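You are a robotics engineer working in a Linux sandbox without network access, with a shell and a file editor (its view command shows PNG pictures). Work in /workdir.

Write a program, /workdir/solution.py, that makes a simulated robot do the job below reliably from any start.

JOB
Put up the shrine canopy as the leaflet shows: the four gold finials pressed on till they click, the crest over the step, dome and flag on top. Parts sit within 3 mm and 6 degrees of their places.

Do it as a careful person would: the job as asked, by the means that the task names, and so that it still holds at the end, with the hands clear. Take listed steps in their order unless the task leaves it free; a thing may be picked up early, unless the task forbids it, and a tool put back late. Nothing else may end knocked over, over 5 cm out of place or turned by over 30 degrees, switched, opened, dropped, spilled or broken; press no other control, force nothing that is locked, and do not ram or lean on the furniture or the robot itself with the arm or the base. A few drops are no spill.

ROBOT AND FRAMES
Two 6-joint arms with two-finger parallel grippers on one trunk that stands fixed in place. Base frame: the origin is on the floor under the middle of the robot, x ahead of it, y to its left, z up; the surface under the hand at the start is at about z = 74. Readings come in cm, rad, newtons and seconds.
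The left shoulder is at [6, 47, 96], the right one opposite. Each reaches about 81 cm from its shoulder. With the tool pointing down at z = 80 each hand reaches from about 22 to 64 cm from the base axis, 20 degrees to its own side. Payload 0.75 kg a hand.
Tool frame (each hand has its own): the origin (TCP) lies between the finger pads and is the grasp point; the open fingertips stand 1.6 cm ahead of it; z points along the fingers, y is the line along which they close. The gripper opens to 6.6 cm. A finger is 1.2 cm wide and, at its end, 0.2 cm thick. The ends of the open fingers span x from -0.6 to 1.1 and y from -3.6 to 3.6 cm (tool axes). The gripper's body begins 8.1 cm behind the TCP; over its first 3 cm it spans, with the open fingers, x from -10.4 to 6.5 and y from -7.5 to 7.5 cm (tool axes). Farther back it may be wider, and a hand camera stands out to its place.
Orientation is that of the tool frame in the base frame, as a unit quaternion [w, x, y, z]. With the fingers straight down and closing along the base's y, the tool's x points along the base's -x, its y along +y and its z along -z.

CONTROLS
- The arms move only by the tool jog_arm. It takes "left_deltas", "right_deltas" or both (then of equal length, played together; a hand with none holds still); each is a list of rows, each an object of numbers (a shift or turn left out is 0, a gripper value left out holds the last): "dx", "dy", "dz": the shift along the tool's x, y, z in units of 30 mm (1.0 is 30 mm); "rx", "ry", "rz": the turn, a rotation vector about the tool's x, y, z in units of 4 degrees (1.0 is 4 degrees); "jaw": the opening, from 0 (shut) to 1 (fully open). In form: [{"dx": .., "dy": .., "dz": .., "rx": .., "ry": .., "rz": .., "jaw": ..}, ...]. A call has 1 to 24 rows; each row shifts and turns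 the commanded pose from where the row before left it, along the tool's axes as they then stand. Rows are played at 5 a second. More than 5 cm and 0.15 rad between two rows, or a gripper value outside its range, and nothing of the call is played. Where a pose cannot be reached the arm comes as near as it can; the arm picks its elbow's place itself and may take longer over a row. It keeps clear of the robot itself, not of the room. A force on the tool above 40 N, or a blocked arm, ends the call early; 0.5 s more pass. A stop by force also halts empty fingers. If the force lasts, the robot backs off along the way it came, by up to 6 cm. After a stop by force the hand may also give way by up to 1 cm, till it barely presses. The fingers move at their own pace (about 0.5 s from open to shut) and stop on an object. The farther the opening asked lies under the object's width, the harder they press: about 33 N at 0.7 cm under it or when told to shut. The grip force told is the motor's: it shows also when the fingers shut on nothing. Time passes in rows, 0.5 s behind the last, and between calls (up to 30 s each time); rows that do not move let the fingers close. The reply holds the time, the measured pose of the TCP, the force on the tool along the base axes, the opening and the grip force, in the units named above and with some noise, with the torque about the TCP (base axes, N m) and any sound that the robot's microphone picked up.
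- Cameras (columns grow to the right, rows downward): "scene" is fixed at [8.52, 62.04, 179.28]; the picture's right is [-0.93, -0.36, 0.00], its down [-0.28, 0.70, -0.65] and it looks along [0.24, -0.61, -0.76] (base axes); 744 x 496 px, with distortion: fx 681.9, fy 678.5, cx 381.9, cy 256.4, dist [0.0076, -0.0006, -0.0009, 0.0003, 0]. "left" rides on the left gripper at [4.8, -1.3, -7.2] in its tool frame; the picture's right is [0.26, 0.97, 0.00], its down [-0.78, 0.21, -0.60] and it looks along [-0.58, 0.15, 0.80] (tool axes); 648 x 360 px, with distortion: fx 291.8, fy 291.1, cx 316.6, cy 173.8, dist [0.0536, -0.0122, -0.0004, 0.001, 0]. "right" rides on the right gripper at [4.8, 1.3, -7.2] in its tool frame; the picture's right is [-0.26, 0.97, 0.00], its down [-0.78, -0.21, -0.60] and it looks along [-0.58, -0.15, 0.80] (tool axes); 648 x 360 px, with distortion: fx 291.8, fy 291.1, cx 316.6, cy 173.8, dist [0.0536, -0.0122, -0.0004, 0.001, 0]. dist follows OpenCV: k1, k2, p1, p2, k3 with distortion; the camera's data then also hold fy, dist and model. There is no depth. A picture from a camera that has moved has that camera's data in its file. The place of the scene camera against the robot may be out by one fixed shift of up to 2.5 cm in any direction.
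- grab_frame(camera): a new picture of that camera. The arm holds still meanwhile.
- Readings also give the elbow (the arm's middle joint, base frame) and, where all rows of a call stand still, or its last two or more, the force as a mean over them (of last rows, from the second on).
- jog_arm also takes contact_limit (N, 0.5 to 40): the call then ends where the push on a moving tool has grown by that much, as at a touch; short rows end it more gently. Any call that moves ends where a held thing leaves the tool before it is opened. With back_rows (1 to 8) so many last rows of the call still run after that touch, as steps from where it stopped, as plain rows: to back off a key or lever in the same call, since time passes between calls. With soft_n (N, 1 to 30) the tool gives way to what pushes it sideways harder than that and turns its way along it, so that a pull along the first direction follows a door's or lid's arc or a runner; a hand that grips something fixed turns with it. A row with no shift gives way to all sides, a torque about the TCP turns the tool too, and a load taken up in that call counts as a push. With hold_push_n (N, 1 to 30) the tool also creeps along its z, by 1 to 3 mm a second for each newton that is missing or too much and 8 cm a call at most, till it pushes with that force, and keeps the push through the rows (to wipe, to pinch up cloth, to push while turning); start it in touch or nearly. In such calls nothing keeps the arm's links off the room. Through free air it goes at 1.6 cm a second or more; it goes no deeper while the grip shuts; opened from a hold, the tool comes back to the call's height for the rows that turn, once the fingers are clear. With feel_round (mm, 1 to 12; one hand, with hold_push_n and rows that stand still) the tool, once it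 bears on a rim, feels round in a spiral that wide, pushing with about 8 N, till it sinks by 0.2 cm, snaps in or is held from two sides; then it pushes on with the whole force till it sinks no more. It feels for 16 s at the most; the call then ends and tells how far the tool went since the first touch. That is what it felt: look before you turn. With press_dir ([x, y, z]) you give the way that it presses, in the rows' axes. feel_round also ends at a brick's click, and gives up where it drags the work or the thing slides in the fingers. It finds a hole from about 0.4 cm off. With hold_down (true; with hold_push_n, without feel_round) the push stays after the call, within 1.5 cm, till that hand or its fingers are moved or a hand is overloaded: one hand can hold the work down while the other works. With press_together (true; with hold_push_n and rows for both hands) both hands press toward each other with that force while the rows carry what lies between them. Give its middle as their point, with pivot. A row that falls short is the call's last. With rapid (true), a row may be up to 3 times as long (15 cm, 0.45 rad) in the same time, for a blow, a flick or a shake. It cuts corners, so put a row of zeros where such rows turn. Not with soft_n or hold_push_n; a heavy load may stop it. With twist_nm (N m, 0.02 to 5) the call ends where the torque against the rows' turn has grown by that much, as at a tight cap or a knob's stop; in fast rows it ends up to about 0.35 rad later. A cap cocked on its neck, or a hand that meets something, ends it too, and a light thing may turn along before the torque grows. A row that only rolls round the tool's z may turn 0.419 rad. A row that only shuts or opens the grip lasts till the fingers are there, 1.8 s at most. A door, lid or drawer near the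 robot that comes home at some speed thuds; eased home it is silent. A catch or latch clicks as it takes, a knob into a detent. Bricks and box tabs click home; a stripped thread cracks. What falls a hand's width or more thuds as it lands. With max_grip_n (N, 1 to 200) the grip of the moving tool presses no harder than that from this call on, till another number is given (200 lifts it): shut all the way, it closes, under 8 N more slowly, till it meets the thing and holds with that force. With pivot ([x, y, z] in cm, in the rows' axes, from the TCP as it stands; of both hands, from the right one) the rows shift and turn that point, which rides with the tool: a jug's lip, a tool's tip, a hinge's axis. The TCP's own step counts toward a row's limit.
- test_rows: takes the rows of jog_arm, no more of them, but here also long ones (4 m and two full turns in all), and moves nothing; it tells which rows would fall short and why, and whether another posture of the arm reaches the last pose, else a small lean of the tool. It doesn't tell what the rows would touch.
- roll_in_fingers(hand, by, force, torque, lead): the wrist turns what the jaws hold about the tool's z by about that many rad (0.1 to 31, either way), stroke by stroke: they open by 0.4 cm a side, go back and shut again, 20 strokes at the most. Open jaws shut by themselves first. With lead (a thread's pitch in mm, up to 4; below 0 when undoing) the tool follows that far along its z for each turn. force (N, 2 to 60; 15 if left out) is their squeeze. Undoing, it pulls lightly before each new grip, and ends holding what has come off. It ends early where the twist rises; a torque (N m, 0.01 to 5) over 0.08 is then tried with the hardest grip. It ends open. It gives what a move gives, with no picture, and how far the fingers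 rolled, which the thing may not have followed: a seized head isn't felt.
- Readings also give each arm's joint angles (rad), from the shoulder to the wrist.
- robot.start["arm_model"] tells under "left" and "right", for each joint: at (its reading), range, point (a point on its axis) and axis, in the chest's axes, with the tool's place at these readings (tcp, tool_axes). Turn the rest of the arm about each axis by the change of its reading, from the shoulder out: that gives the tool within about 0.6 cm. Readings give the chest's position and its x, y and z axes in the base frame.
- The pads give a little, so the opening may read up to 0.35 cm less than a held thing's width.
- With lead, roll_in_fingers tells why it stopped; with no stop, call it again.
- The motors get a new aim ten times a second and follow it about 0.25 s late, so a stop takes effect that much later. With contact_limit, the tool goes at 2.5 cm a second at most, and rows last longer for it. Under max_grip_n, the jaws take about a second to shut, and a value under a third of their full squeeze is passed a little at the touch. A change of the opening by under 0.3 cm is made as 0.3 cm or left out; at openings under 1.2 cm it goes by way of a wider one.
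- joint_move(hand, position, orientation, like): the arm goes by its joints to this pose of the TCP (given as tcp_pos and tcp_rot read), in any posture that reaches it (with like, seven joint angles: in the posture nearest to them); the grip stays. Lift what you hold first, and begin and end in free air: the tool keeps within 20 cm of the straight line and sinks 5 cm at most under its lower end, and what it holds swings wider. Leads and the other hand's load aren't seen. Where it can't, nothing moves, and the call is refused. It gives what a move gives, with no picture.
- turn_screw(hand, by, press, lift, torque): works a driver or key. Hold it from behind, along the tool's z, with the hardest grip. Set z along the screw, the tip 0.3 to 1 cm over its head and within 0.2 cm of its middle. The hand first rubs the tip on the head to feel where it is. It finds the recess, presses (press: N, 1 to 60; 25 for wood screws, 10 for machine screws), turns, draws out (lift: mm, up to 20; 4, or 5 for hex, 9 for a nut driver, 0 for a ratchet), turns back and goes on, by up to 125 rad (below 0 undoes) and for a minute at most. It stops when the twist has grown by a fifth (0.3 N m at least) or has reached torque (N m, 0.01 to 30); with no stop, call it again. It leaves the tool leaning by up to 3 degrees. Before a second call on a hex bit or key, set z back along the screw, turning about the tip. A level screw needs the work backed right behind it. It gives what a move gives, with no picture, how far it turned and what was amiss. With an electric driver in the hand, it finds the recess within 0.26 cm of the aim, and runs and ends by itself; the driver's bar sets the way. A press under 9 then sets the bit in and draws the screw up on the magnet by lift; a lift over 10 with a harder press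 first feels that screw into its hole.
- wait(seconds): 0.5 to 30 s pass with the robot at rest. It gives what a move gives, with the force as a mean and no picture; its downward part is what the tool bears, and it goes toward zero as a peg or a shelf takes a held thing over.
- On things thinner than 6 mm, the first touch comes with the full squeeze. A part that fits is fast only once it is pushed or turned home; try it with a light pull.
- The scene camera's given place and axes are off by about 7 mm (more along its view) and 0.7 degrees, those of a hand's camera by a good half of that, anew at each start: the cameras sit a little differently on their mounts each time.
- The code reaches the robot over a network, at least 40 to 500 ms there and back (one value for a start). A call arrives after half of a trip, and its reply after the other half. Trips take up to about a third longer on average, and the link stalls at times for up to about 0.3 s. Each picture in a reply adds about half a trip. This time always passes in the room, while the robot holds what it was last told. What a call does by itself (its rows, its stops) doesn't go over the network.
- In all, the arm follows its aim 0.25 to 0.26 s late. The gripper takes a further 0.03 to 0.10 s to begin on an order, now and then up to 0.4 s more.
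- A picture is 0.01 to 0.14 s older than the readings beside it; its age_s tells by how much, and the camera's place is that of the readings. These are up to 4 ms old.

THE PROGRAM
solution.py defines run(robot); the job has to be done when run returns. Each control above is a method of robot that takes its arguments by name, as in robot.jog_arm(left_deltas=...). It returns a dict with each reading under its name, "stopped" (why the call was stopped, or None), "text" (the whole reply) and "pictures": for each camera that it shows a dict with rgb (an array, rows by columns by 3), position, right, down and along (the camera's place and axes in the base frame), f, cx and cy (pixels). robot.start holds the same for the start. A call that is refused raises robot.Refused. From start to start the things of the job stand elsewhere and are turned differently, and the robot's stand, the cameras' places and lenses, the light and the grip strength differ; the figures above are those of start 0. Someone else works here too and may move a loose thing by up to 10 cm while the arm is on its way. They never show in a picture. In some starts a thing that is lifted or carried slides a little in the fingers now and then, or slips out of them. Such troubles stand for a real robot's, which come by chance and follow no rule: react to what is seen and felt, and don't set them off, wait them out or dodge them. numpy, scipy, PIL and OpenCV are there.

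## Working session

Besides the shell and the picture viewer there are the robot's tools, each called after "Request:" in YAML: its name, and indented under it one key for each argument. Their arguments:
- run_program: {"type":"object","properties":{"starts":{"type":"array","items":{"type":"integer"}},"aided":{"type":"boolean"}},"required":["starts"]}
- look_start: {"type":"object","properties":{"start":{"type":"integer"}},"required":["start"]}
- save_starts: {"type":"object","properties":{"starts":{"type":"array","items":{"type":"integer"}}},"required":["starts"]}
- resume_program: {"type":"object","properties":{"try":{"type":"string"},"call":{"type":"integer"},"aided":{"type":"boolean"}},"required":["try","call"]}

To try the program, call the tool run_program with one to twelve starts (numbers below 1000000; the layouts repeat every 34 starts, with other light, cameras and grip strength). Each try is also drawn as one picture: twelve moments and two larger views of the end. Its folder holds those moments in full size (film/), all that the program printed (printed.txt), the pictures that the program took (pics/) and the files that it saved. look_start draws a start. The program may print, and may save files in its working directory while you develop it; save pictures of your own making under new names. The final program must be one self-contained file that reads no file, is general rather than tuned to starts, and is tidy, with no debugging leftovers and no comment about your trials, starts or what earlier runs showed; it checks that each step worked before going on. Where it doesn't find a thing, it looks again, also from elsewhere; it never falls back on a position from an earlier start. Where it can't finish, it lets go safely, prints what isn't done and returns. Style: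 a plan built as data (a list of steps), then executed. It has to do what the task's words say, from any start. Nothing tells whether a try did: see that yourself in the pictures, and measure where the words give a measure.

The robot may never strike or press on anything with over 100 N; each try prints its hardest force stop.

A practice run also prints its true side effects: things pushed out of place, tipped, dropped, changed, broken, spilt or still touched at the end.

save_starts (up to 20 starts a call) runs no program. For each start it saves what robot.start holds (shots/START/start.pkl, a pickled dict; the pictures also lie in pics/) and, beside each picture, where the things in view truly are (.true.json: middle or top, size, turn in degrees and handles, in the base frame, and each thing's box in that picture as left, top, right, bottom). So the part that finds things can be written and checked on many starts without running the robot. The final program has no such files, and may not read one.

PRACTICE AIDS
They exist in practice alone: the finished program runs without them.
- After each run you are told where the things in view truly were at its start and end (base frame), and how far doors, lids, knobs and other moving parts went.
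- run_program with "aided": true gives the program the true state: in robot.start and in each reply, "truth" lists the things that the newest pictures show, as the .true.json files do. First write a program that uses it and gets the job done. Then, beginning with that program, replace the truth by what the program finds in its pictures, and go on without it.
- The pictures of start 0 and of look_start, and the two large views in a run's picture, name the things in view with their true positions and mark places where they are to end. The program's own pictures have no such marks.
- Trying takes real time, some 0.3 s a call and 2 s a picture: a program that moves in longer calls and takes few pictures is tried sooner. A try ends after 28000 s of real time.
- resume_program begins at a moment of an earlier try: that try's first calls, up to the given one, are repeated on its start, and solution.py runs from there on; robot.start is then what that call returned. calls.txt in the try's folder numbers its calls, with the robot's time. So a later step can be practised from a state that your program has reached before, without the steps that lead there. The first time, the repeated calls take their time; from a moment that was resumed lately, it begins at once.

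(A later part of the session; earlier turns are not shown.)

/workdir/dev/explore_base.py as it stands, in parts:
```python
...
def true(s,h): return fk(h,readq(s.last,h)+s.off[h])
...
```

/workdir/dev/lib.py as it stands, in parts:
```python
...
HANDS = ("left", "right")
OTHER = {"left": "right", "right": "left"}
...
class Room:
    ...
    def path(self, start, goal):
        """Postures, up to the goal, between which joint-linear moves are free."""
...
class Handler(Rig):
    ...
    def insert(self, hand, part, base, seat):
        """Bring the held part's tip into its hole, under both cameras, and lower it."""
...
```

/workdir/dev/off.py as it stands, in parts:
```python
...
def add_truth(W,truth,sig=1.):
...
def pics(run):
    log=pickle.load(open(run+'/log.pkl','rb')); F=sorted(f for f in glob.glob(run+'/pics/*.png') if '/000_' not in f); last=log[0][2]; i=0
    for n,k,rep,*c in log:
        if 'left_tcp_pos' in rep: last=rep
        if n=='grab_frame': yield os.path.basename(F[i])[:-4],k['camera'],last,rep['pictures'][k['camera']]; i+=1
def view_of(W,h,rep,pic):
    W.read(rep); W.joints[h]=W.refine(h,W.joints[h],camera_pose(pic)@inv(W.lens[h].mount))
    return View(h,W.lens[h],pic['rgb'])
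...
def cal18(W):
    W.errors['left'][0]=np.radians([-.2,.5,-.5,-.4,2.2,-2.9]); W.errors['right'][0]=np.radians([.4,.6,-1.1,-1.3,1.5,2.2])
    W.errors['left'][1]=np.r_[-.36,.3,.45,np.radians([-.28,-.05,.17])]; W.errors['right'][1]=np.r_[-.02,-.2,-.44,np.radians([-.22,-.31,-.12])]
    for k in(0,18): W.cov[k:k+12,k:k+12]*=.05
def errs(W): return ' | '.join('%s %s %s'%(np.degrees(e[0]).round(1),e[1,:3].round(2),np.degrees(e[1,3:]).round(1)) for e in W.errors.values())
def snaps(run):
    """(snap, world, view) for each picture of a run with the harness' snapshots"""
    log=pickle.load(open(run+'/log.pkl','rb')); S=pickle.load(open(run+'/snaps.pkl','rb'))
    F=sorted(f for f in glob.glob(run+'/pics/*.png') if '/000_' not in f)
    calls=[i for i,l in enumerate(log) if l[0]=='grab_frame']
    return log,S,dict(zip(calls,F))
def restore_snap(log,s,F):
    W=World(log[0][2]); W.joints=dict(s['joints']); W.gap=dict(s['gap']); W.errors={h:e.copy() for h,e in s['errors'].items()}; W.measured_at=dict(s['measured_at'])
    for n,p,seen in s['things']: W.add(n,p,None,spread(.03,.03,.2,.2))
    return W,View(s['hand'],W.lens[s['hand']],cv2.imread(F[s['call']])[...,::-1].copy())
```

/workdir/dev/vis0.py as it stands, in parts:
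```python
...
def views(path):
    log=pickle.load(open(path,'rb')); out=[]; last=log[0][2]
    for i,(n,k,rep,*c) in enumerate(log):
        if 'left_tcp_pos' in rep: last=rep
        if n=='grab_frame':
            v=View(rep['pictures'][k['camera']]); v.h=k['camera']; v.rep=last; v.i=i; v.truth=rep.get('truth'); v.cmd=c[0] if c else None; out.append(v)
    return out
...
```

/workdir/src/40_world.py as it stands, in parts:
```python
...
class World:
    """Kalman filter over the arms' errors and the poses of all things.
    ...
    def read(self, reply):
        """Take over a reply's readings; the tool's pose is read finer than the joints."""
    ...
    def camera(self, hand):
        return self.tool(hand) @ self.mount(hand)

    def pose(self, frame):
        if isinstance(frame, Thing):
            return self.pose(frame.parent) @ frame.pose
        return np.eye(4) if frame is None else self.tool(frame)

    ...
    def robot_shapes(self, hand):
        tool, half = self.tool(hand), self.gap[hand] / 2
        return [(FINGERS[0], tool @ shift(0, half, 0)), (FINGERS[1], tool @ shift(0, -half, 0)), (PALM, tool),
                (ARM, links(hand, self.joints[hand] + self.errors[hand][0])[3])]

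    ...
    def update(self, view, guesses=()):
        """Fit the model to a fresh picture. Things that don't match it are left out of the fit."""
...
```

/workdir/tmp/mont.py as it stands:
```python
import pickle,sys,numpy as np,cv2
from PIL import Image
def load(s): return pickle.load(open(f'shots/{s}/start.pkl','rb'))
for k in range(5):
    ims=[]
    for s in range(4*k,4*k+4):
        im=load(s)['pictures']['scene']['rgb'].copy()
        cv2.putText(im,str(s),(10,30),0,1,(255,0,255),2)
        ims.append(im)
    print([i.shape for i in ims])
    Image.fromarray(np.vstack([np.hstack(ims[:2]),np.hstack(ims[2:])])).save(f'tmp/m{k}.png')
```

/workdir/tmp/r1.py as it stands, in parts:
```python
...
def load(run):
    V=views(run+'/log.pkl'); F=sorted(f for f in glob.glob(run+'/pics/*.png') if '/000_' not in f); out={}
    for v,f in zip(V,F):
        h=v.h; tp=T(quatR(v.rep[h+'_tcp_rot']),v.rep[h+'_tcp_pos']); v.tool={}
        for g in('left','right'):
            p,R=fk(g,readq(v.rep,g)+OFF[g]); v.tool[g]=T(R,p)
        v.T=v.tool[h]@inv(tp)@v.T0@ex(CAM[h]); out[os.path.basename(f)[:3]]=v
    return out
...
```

View /workdir/tmp/m1.png

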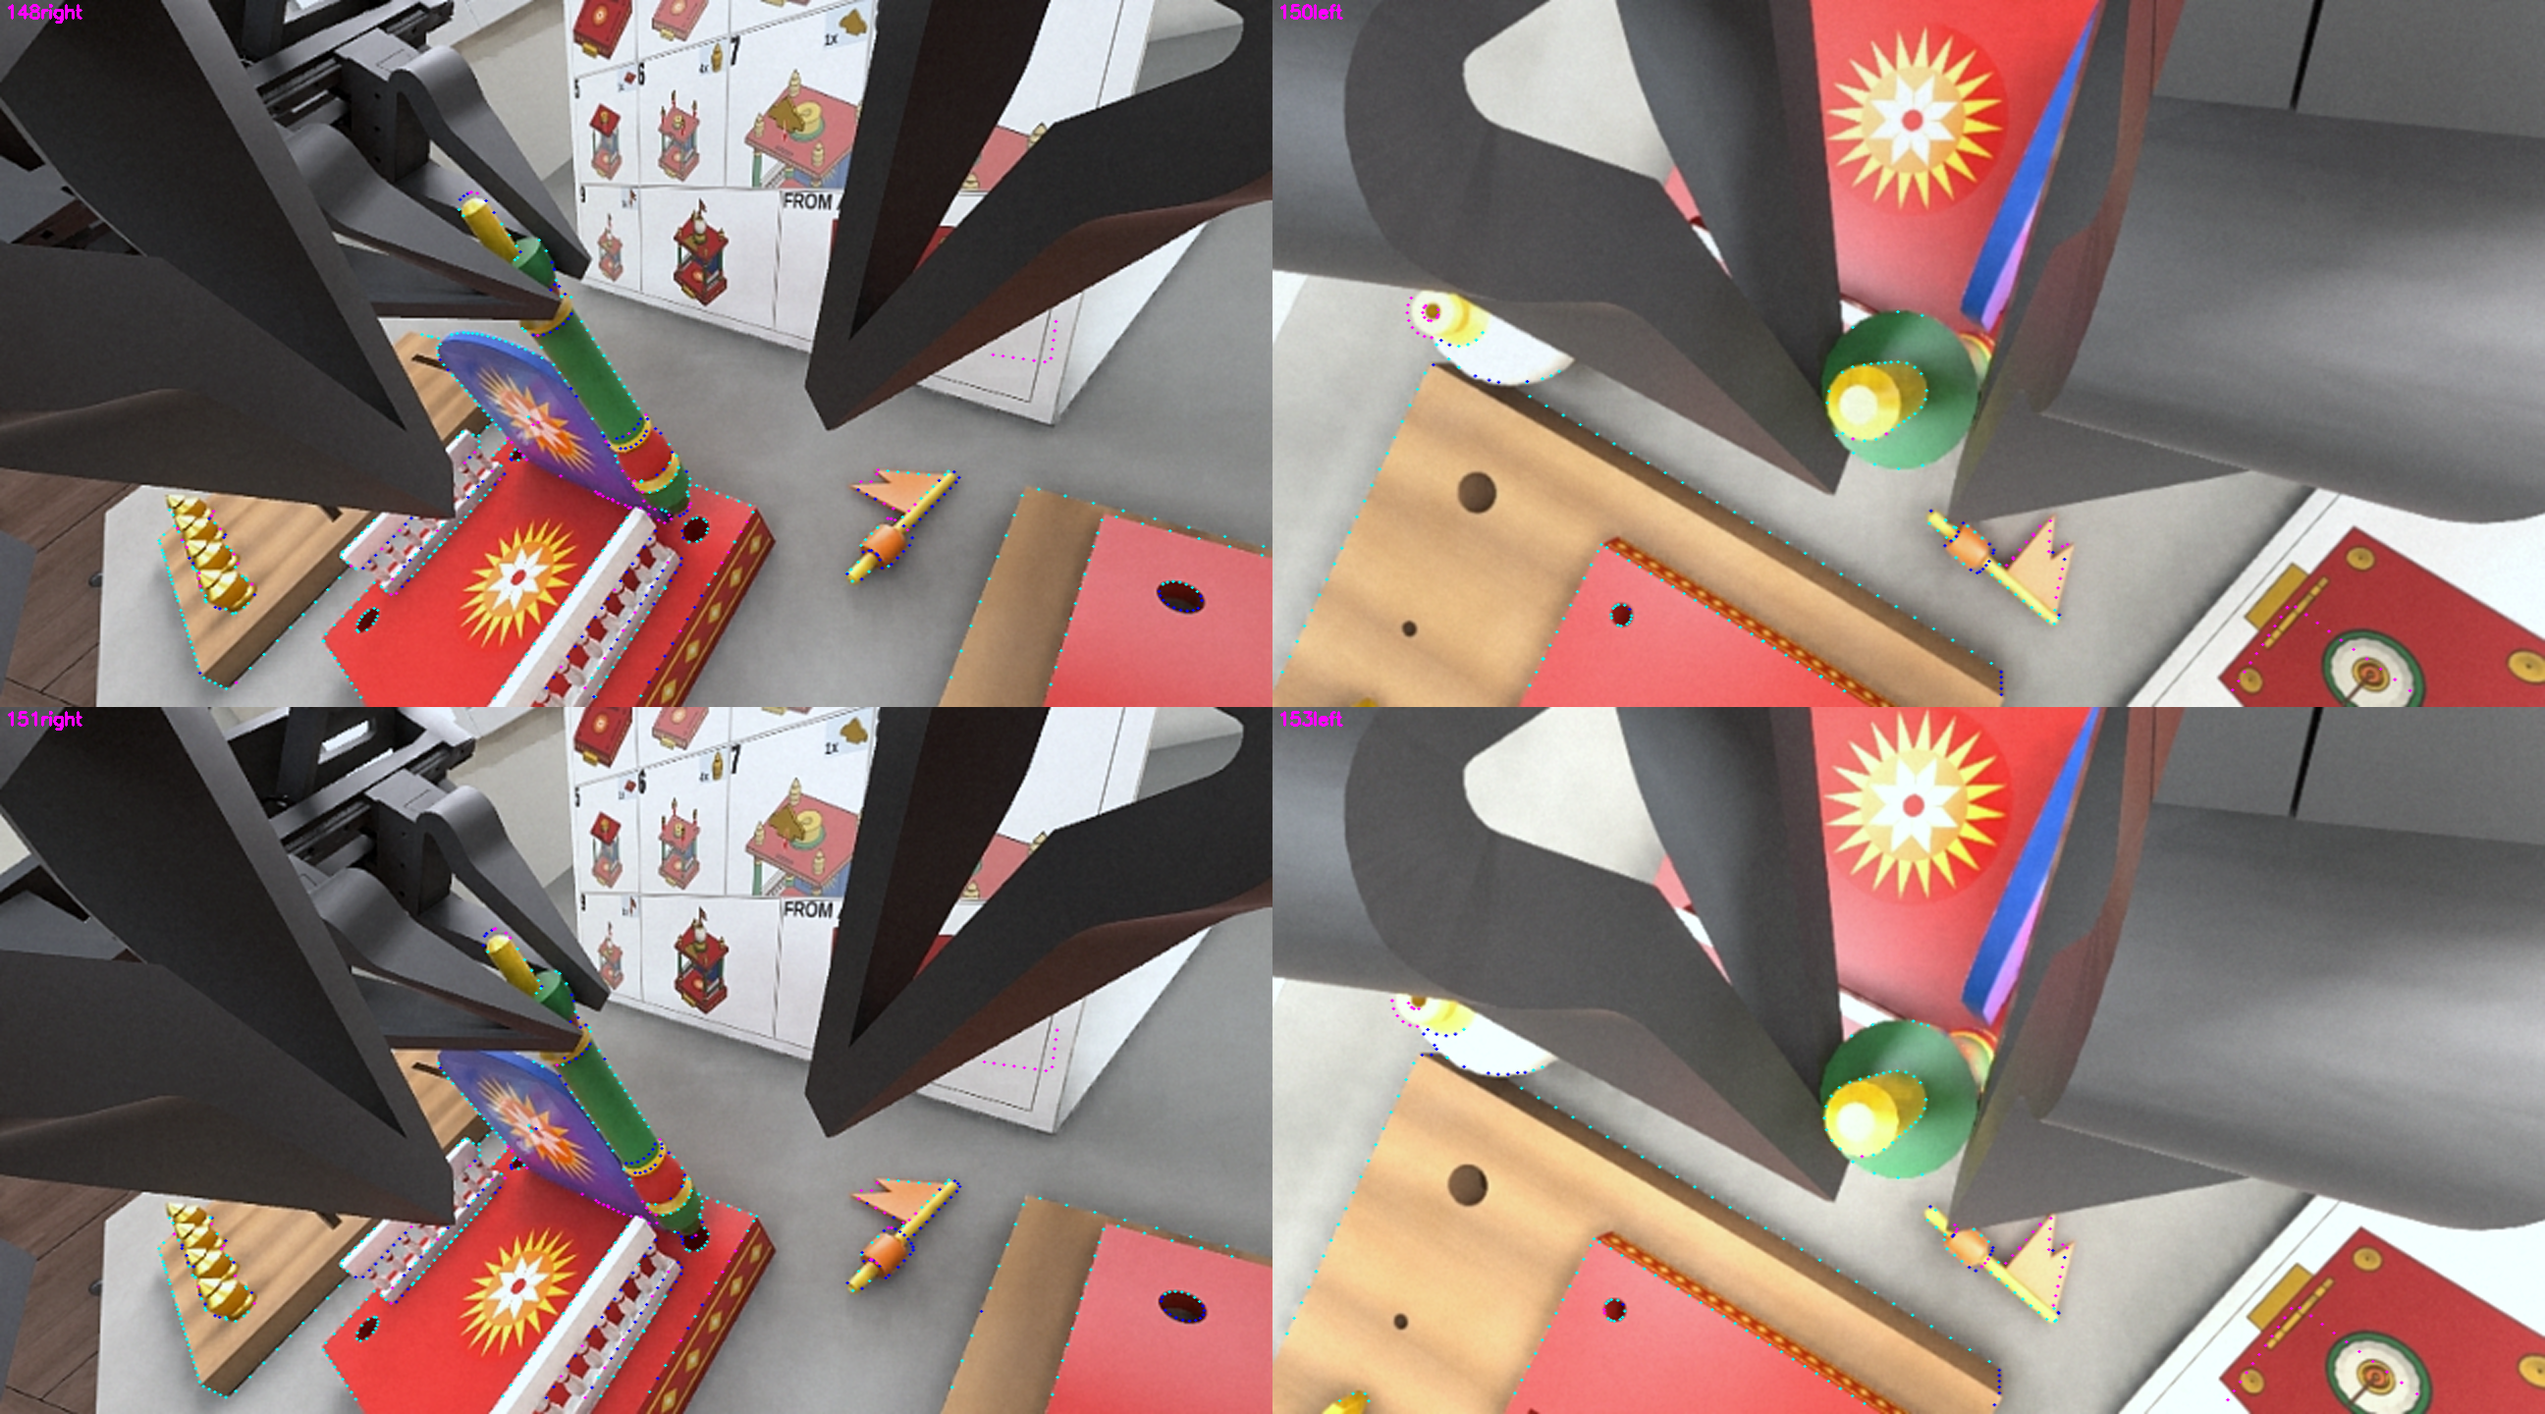

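```bash
cd /workdir; python3 - <<'EOF'
import json,glob
for s in (18,1,27):
    for f in glob.glob(f'shots/{s}/pics/*scene.true.json'):
        d=json.load(open(f))
        d=d if isinstance(d,list) else d.get('things',d)
        for t in d:
            if s==18 or t['name'] in('dome','saffron flag'): print(s,{k:v for k,v in t.items() if k not in('box',)})
EOF
cat tmp/r1.py; cat dev/e18.py
```

```text
18 {'name': 'canopy plinth', 'centre': [43.3, 2.9, 75.4], 'size': [19.0, 17.8, 2.8], 'yaw': -87.0, 'tilt': 0, 'foot_top_z': [74.0, 76.8]}
18 {'name': 'pillar', 'centre': [45.9, 40.9, 82.4], 'size': [2.2, 2.2, 15.6], 'yaw': -87.0, 'tilt': 0, 'foot_top_z': [74.6, 90.2]}
18 {'name': 'pillar', 'centre': [46.3, 35.3, 82.4], 'size': [2.2, 2.2, 15.6], 'yaw': -87.0, 'tilt': 0, 'foot_top_z': [74.6, 90.2]}
18 {'name': 'pillar', 'centre': [46.6, 29.7, 82.4], 'size': [2.2, 2.2, 15.6], 'yaw': -87.0, 'tilt': 0, 'foot_top_z': [74.6, 90.2]}
18 {'name': 'pillar', 'centre': [46.9, 24.1, 82.4], 'size': [2.2, 2.2, 15.6], 'yaw': -87.0, 'tilt': 0, 'foot_top_z': [74.6, 90.2]}
18 {'name': 'back screen', 'centre': [53.4, 32.9, 80.7], 'size': [12.0, 0.6, 12.2], 'yaw': -87.0, 'tilt': 0, 'foot_top_z': [74.6, 86.8]}
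18 {'name': 'side railing', 'centre': [38.6, 38.0, 77.2], 'size': [8.8, 0.6, 5.2], 'yaw': -87.0, 'tilt': 0, 'foot_top_z': [74.6, 79.8]}
18 {'name': 'side railing', 'centre': [39.3, 26.1, 77.2], 'size': [8.8, 0.6, 5.2], 'yaw': -87.0, 'tilt': 0, 'foot_top_z': [74.6, 79.8]}
18 {'name': 'canopy roof', 'centre': [50.1, -27.0, 77.7], 'size': [19.0, 16.0, 3.4], 'yaw': -87.0, 'tilt': 0, 'foot_top_z': [76.0, 79.4]}
18 {'name': 'dome', 'centre': [33.7, -11.9, 77.1], 'size': [5.5, 5.5, 6.2], 'yaw': -87.0, 'tilt': 0, 'foot_top_z': [74.0, 80.2]}
18 {'name': 'saffron flag', 'centre': [56.1, -9.7, 74.4], 'size': [4.0, 1.3, 6.9], 'yaw': 81.0, 'tilt': 96, 'foot_top_z': [73.2, 75.6]}
18 {'name': 'crest', 'centre': [35.9, -34.3, 77.6], 'size': [8.4, 0.6, 5.2], 'yaw': -87.0, 'tilt': 0, 'foot_top_z': [75.0, 80.2]}
18 {'name': 'gold finial', 'centre': [31.5, 40.0, 77.7], 'size': [2.1, 2.1, 3.4], 'yaw': -87.0, 'tilt': 0, 'foot_top_z': [76.0, 79.4]}
18 {'name': 'gold finial', 'centre': [31.8, 34.4, 77.7], 'size': [2.1, 2.1, 3.4], 'yaw': -87.0, 'tilt': 0, 'foot_top_z': [76.0, 79.4]}
18 {'name': 'gold finial', 'centre': [32.1, 28.9, 77.7], 'size': [2.1, 2.1, 3.4], 'yaw': -87.0, 'tilt': 0, 'foot_top_z': [76.0, 79.4]}
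18 {'name': 'gold finial', 'centre': [32.4, 23.3, 77.7], 'size': [2.1, 2.1, 3.4], 'yaw': -87.0, 'tilt': 0, 'foot_top_z': [76.0, 79.4]}
1 {'name': 'dome', 'centre': [43.7, -32.3, 77.9], 'size': [5.5, 5.5, 6.2], 'yaw': -84.0, 'tilt': 0, 'foot_top_z': [74.8, 81.0]}
1 {'name': 'saffron flag', 'centre': [33.1, -31.3, 74.5], 'size': [4.0, 1.3, 6.9], 'yaw': -99.0, 'tilt': 98, 'foot_top_z': [73.2, 75.7]}
27 {'name': 'dome', 'centre': [35.1, -29.2, 77.1], 'size': [5.5, 5.5, 6.2], 'yaw': 110.0, 'tilt': 0, 'foot_top_z': [74.0, 80.2]}
27 {'name': 'saffron flag', 'centre': [32.9, -57.9, 78.1], 'size': [4.0, 1.3, 6.9], 'yaw': 77.0, 'tilt': 2, 'foot_top_z': [74.6, 81.6]}
import sys; sys.path.insert(0,'/workdir/dev')
from vis0 import *
import glob,os
exec(open('dev/explore_base.py').read())
OFF={'left':np.radians([-.2,.5,-.5,-.4,2.2,-2.9]),'right':np.radians([.4,.6,-1.1,-1.3,1.5,2.2])}
CAM={'left':np.r_[-.36,.3,.45,np.radians([-.28,-.05,.17])],'right':np.r_[-.02,-.2,-.44,np.radians([-.22,-.31,-.12])]}
def load(run):
    V=views(run+'/log.pkl'); F=sorted(f for f in glob.glob(run+'/pics/*.png') if '/000_' not in f); out={}
    for v,f in zip(V,F):
        h=v.h; tp=T(quatR(v.rep[h+'_tcp_rot']),v.rep[h+'_tcp_pos']); v.tool={}
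        for g in('left','right'):
            p,R=fk(g,readq(v.rep,g)+OFF[g]); v.tool[g]=T(R,p)
        v.T=v.tool[h]@inv(tp)@v.T0@ex(CAM[h]); out[os.path.basename(f)[:3]]=v
    return out
def grid(v,M,xr,yr,res,step=1):
    im=v.rectify(M,xr,yr,res)[...,::-1].copy(); o=im.copy()
    for x in np.arange(np.ceil(xr[0]),xr[1],step):
        u=int(round((x-xr[0])/res)); cv2.line(o,(u,0),(u,9999),(255,255,0)); cv2.putText(im,'%g'%x,(u+2,12),0,.45,(255,0,255),1)
    for y in np.arange(np.ceil(yr[0]),yr[1],step):
        u=int(round((yr[1]-y)/res)); cv2.line(o,(0,u),(9999,u),(255,255,0)); cv2.putText(im,'%g'%y,(0,u-2),0,.45,(255,0,255),1)
    return cv2.addWeighted(im,.7,o,.3,0)
def facing(v,p,up=np.array([0,0,1.])):
    d=v.T[:3,3]-p; d=d-up*(d@up); d/=np.linalg.norm(d); return T(np.c_[np.cross(up,d),up,d],p)
def hcat(ims):
    H=max(i.shape[0] for i in ims); return np.hstack([np.pad(i,((0,H-i.shape[0]),(0,4),(0,0))) for i in ims])
if __name__=='__main__':
    V=load('runs/008_start18'); ims=[]
    v=V['214']; t=v.tool['left']; ims.append(grid(v,t@T(np.array([[1,0,0],[0,0,1],[0,-1,0.]]),(0,-.3,0)),(-7,7),(-13,1.5),.025))
    v=V['208']; t=v.tool['left']; ims.append(grid(v,t@T(np.array([[1,0,0],[0,0,1],[0,-1,0.]]),(0,-.3,0)),(-7,7),(-13,1.5),.025))
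    a=hcat(ims); ims=[]
    v=V['159']; t=v.tool['left']; ims.append(grid(v,t@T(np.array([[1,0,0],[0,0,1],[0,-1,0.]]),(0,-.3,0)),(-5.5,5.5),(-6.5,1),.018))
    v=V['261']; t=v.tool['right']; ims.append(grid(v,t@T(np.array([[-1,0,0],[0,0,-1],[0,-1,0.]]),(0,.3,0)),(-5.5,5.5),(-6,1.5),.018))
    b=hcat(ims); W=max(a.shape[1],b.shape[1])
    cv2.imwrite('tmp/m1.png',np.vstack([np.pad(i,((0,0),(0,W-i.shape[1]),(0,0))) for i in(a,b)]))
def run(robot):
    x=X(robot); x.q={h:ik(h,*x.pose(h)) for h in('left','right')}
    x.off={'left':np.radians([-.2,.5,-.5,-.4,2.2,-2.9]),'right':np.radians([.4,.6,-1.1,-1.3,1.5,2.2])}
    try: go(x)
    finally: x.save()
L,Rr='left','right'
PL=lambda a,b,c=0:np.array([44.199+.052*a+.999*b,2.947-.999*a+.052*b,76.8+c])
def camat(x,h,tgt,dist,az,tilt,roll=0):
    R=toolR(az,tilt,roll); d=CAMA[h]-.2*CAMD[h]; d/=np.linalg.norm(d)
    x.goto(h,np.array(tgt)-R@(d*dist+CAMP[h]),R); x.call('wait',seconds=.5); x.grab(h)
def pick(x,h,p,R,jaw=.5,up=12):
    p=np.array(p); x.jaw(h,jaw)
    x.goto(h,p+[0,0,up],R); x.goto(h,p,R,n=4,line=True); x.jaw(h,0); x.goto(h,p+[0,0,up],R,line=True)
def jm(x,h,q):
    p,R=fk(h,q); w=Rot.from_matrix(R).as_quat()[[3,0,1,2]]; t=x.last['clock']
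    rep=x.call('joint_move',hand=h,position=[float(v) for v in p],orientation=[float(v) for v in w],like=[float(v) for v in np.insert(q,2,0)])
    x.q[h]=np.array(q); x.cmd[h]=fk(h,q)
    print('jm dt %.1f'%(rep['clock']-t),'q-read mrad',((q-readq(rep,h))*1000).round(1),rep['stopped']); return rep
def shift(x,h,d,n=1,extra=[],**k):
    R=x.cmd[h][1]; v=R.T@np.array(d,float)/3/n
    rep=x.call('jog_arm',**{h+'_deltas':[dict(dx=float(v[0]),dy=float(v[1]),dz=float(v[2]))]*n+extra},**k)
    if rep['stopped']: x.cmd[h]=x.pose(h)
    else: x.cmd[h]=(x.cmd[h][0]+d,R)
    x.q[h]=ikn(h,*x.cmd[h],x.q[h]); return rep
def tail(rep): return ' | '.join(l for l in rep['text'].split('\n') if not l.startswith(('left_','right_','chest','clock')))
```

```bash
cd /workdir; cat > tmp/a2.py <<'EOF'
import sys; sys.path.insert(0,'/workdir/dev')
exec(open('tmp/r1.py').read().split("if __name__")[0])
V=load('runs/008_start18')
print([(k,v.h) for k,v in V.items()])
EOF
python3 tmp/a2.py; python3 dev/mont.py 2>&1 | head -3; cat dev/mont.py
```

```text
[('006', 'left'), ('007', 'right'), ('011', 'left'), ('012', 'right'), ('015', 'left'), ('016', 'right'), ('020', 'left'), ('021', 'right'), ('024', 'left'), ('025', 'right'), ('038', 'left'), ('040', 'left'), ('047', 'left'), ('053', 'right'), ('056', 'right'), ('085', 'left'), ('087', 'left'), ('092', 'left'), ('098', 'right'), ('101', 'right'), ('105', 'left'), ('110', 'right'), ('142', 'left'), ('145', 'left'), ('151', 'left'), ('156', 'right'), ('159', 'right'), ('191', 'left'), ('193', 'left'), ('200', 'left'), ('205', 'right'), ('208', 'right'), ('214', 'right'), ('246', 'right'), ('248', 'right'), ('253', 'right'), ('258', 'left'), ('261', 'left'), ('291', 'right'), ('293', 'right'), ('300', 'right'), ('304', 'left'), ('307', 'left')]
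Traceback (most recent call last):
  File "/workdir/dev/mont.py", line 4, in <module>
    out,sc,cols=sys.argv[1],float(sys.argv[2]),int(sys.argv[3])
#!/usr/bin/env python3
"""mont.py out scale cols files...  (hand pictures are turned upright)"""
import sys,cv2,numpy as np,os
out,sc,cols=sys.argv[1],float(sys.argv[2]),int(sys.argv[3])
ims=[]
for f in sys.argv[4:]:
    im=cv2.imread(f)
    if im.shape[:2]==(360,648) and not os.environ.get('NOFLIP'): im=im[::-1,::-1]
    im=cv2.resize(im,None,fx=sc,fy=sc,interpolation=cv2.INTER_CUBIC if sc>1 else cv2.INTER_AREA)
    cv2.putText(im,os.path.basename(f)[:-4],(5,18),0,.6,(255,0,255),2); ims.append(im)
H=max(i.shape[0] for i in ims); W=max(i.shape[1] for i in ims)
ims=[np.pad(i,((0,H-i.shape[0]),(0,W-i.shape[1]),(0,0))) for i in ims]
while len(ims)%cols: ims.append(np.zeros_like(ims[0]))
cv2.imwrite(out,np.vstack([np.hstack(ims[i:i+cols]) for i in range(0,len(ims),cols)]))
```

```bash
cd /workdir; P=runs/008_start18/pics; python3 dev/mont.py tmp/m1.png 1 3 $P/{053,056,098,101,110,159,304,307}_*.png $P/{038,085}_*.png $P/{291,293}_*.png
```

```text
(no output)
```

View /workdir/tmp/m1.png

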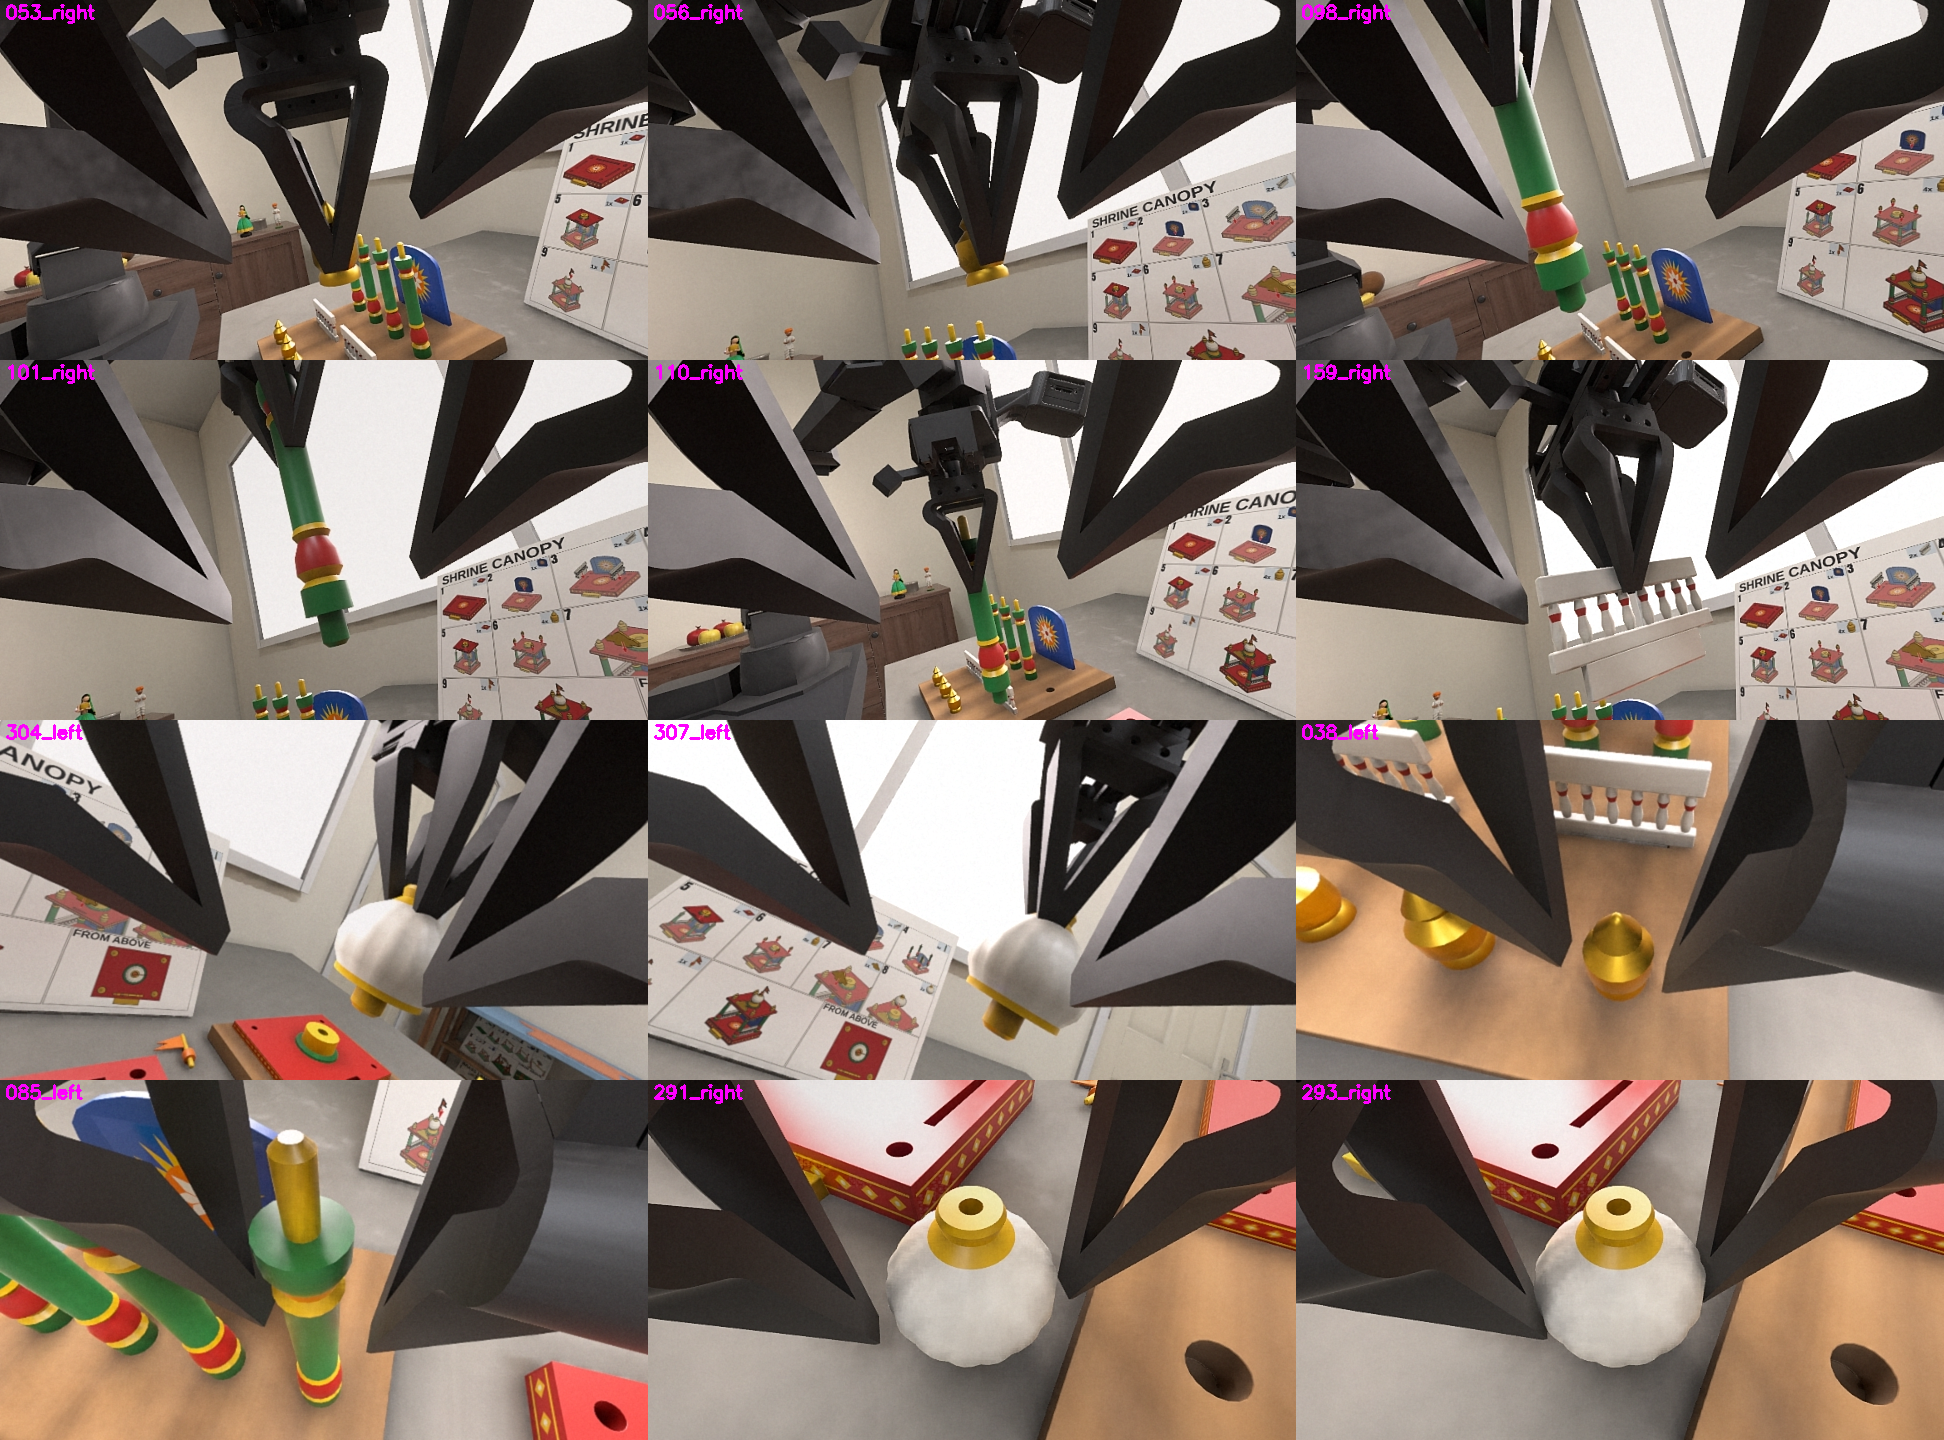

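```bash
cd /workdir; cat > tmp/collect.py <<'EOF'
import sys; sys.path.insert(0,'/workdir/dev')
from off import *
out=[]
def keep(W,v,tag):
    out.append(dict(tag=tag,hand=v.hand,lens=v.lens,rgb=np.clip(v.image,0,255).astype(np.uint8),cam=W.camera(v.hand),robot=[(k,p) for k,(s,p) in zip((0,1,0,1,2,3),W.robot_shapes(v.hand)[:2]+W.robot_shapes(OTHER[v.hand]))],
        things=[(t.name,W.pose(t),t.parent is not None and t.parent in HANDS) for t in W.things]))
for run in ['006_start18','006_start6','006_start30','006_start21','014_start18']:
    log=pickle.load(open('runs/'+run+'/log.pkl','rb')); st=log[0][2]
    truth=st.get('truth')
    if truth is None:
        import json; truth=json.load(open(glob.glob('shots/%s/pics/*scene.true.json'%run.split('start')[1])[0]))
        truth=truth if isinstance(truth,list) else truth['things']
    W=World(st); add_truth(W,truth); W.things.pop()
    if run.endswith('18'): cal18(W)
    L=list(pics('runs/'+run)); L=[l for l in L if l[1] in HANDS]
    for rep_ in range(2):
        for name,h,rep,pic in L:
            v=view_of(W,h,rep,pic); W.update(v)
            if rep_: keep(W,v,run+name)
    print(run,len(L),errs(W),[t.seen for t in W.things][:6])
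log,S,F=snaps('runs/019_start18')
for s in S[:56]:
    W,v=restore_snap(log,s,F); W.things=[t for t in W.things if t.name!='leaflet']; keep(W,v,'019_%d'%s['call'])
    tool=W.tool('left')
    out[-1]['things']=[(n,p,abs(p[2,3]-76)>.1 and abs(p[2,3]-76.8)>.1 and n in('pillar','screen','railing')) for n,p,_ in out[-1]['things']]
pickle.dump(out,open('tmp/views.pkl','wb')); print(len(out))
EOF
time python3 tmp/collect.py
```

```text
006_start18 44 [-0.1  0.5 -0.4 -0.4  2.2 -2.9] [-0.28  0.31  0.4 ] [-0.4 -0.1  0.1] | [ 0.8  0.7 -1.1 -1.3  1.6  2.5] [-0.1  -0.17 -0.45] [-0.3 -0.3 -0.1] [(278, 297), (81, 81), (38, 54), (23, 28), (27, 34), (50, 62)]
006_start6 44 [-1.3 -0.3  0.6  3.6 -0.6 -1.2] [ 0.35 -0.07 -0.58] [-0.7 -0.2 -0.2] | [-0.9 -0.  -0.1  2.6 -0.5  0.2] [ 0.16  0.15 -0.7 ] [-0.1  0.2  0.2] [(166, 220), (64, 67), (0, 0), (0, 0), (49, 56), (0, 0)]
006_start30 44 [ 2.3  0.  -0.3 -5.1 -3.6  3.3] [-0.35 -0.03  0.13] [ 0.   0.  -0.1] | [-1.   0.3 -0.   0.7 -0.8  5.9] [ 0.23  0.17 -0.67] [ 0.2 -0.3 -0.1] [(208, 213), (36, 54), (0, 0), (0, 0), (0, 0), (0, 0)]
006_start21 44 [-0.4 -0.2  0.2  1.9 -1.8  2. ] [ 0.11 -0.04 -0.71] [ 0.2 -0.3 -0.3] | [ 0.6  0.3 -0.1 -2.  -1.3 -3.3] [-0.1  -0.06 -0.25] [-0.3 -0.1 -0.1] [(262, 265), (58, 62), (0, 0), (26, 28), (28, 30), (0, 0)]
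014_start18 19 [ 0.   0.3 -0.4 -0.2  2.3 -2.6] [-0.14  0.23  0.45] [-0.5 -0.2  0. ] | [ 0.8  0.5 -1.1 -1.5  1.6  2.3] [-0.1  -0.29 -0.42] [-0.4 -0.3 -0.1] [(0, 0), (27, 33), (40, 50), (11, 32), (19, 21), (34, 50)]
251
real	0m26.586s
user	0m50.790s
sys	0m0.619s
```

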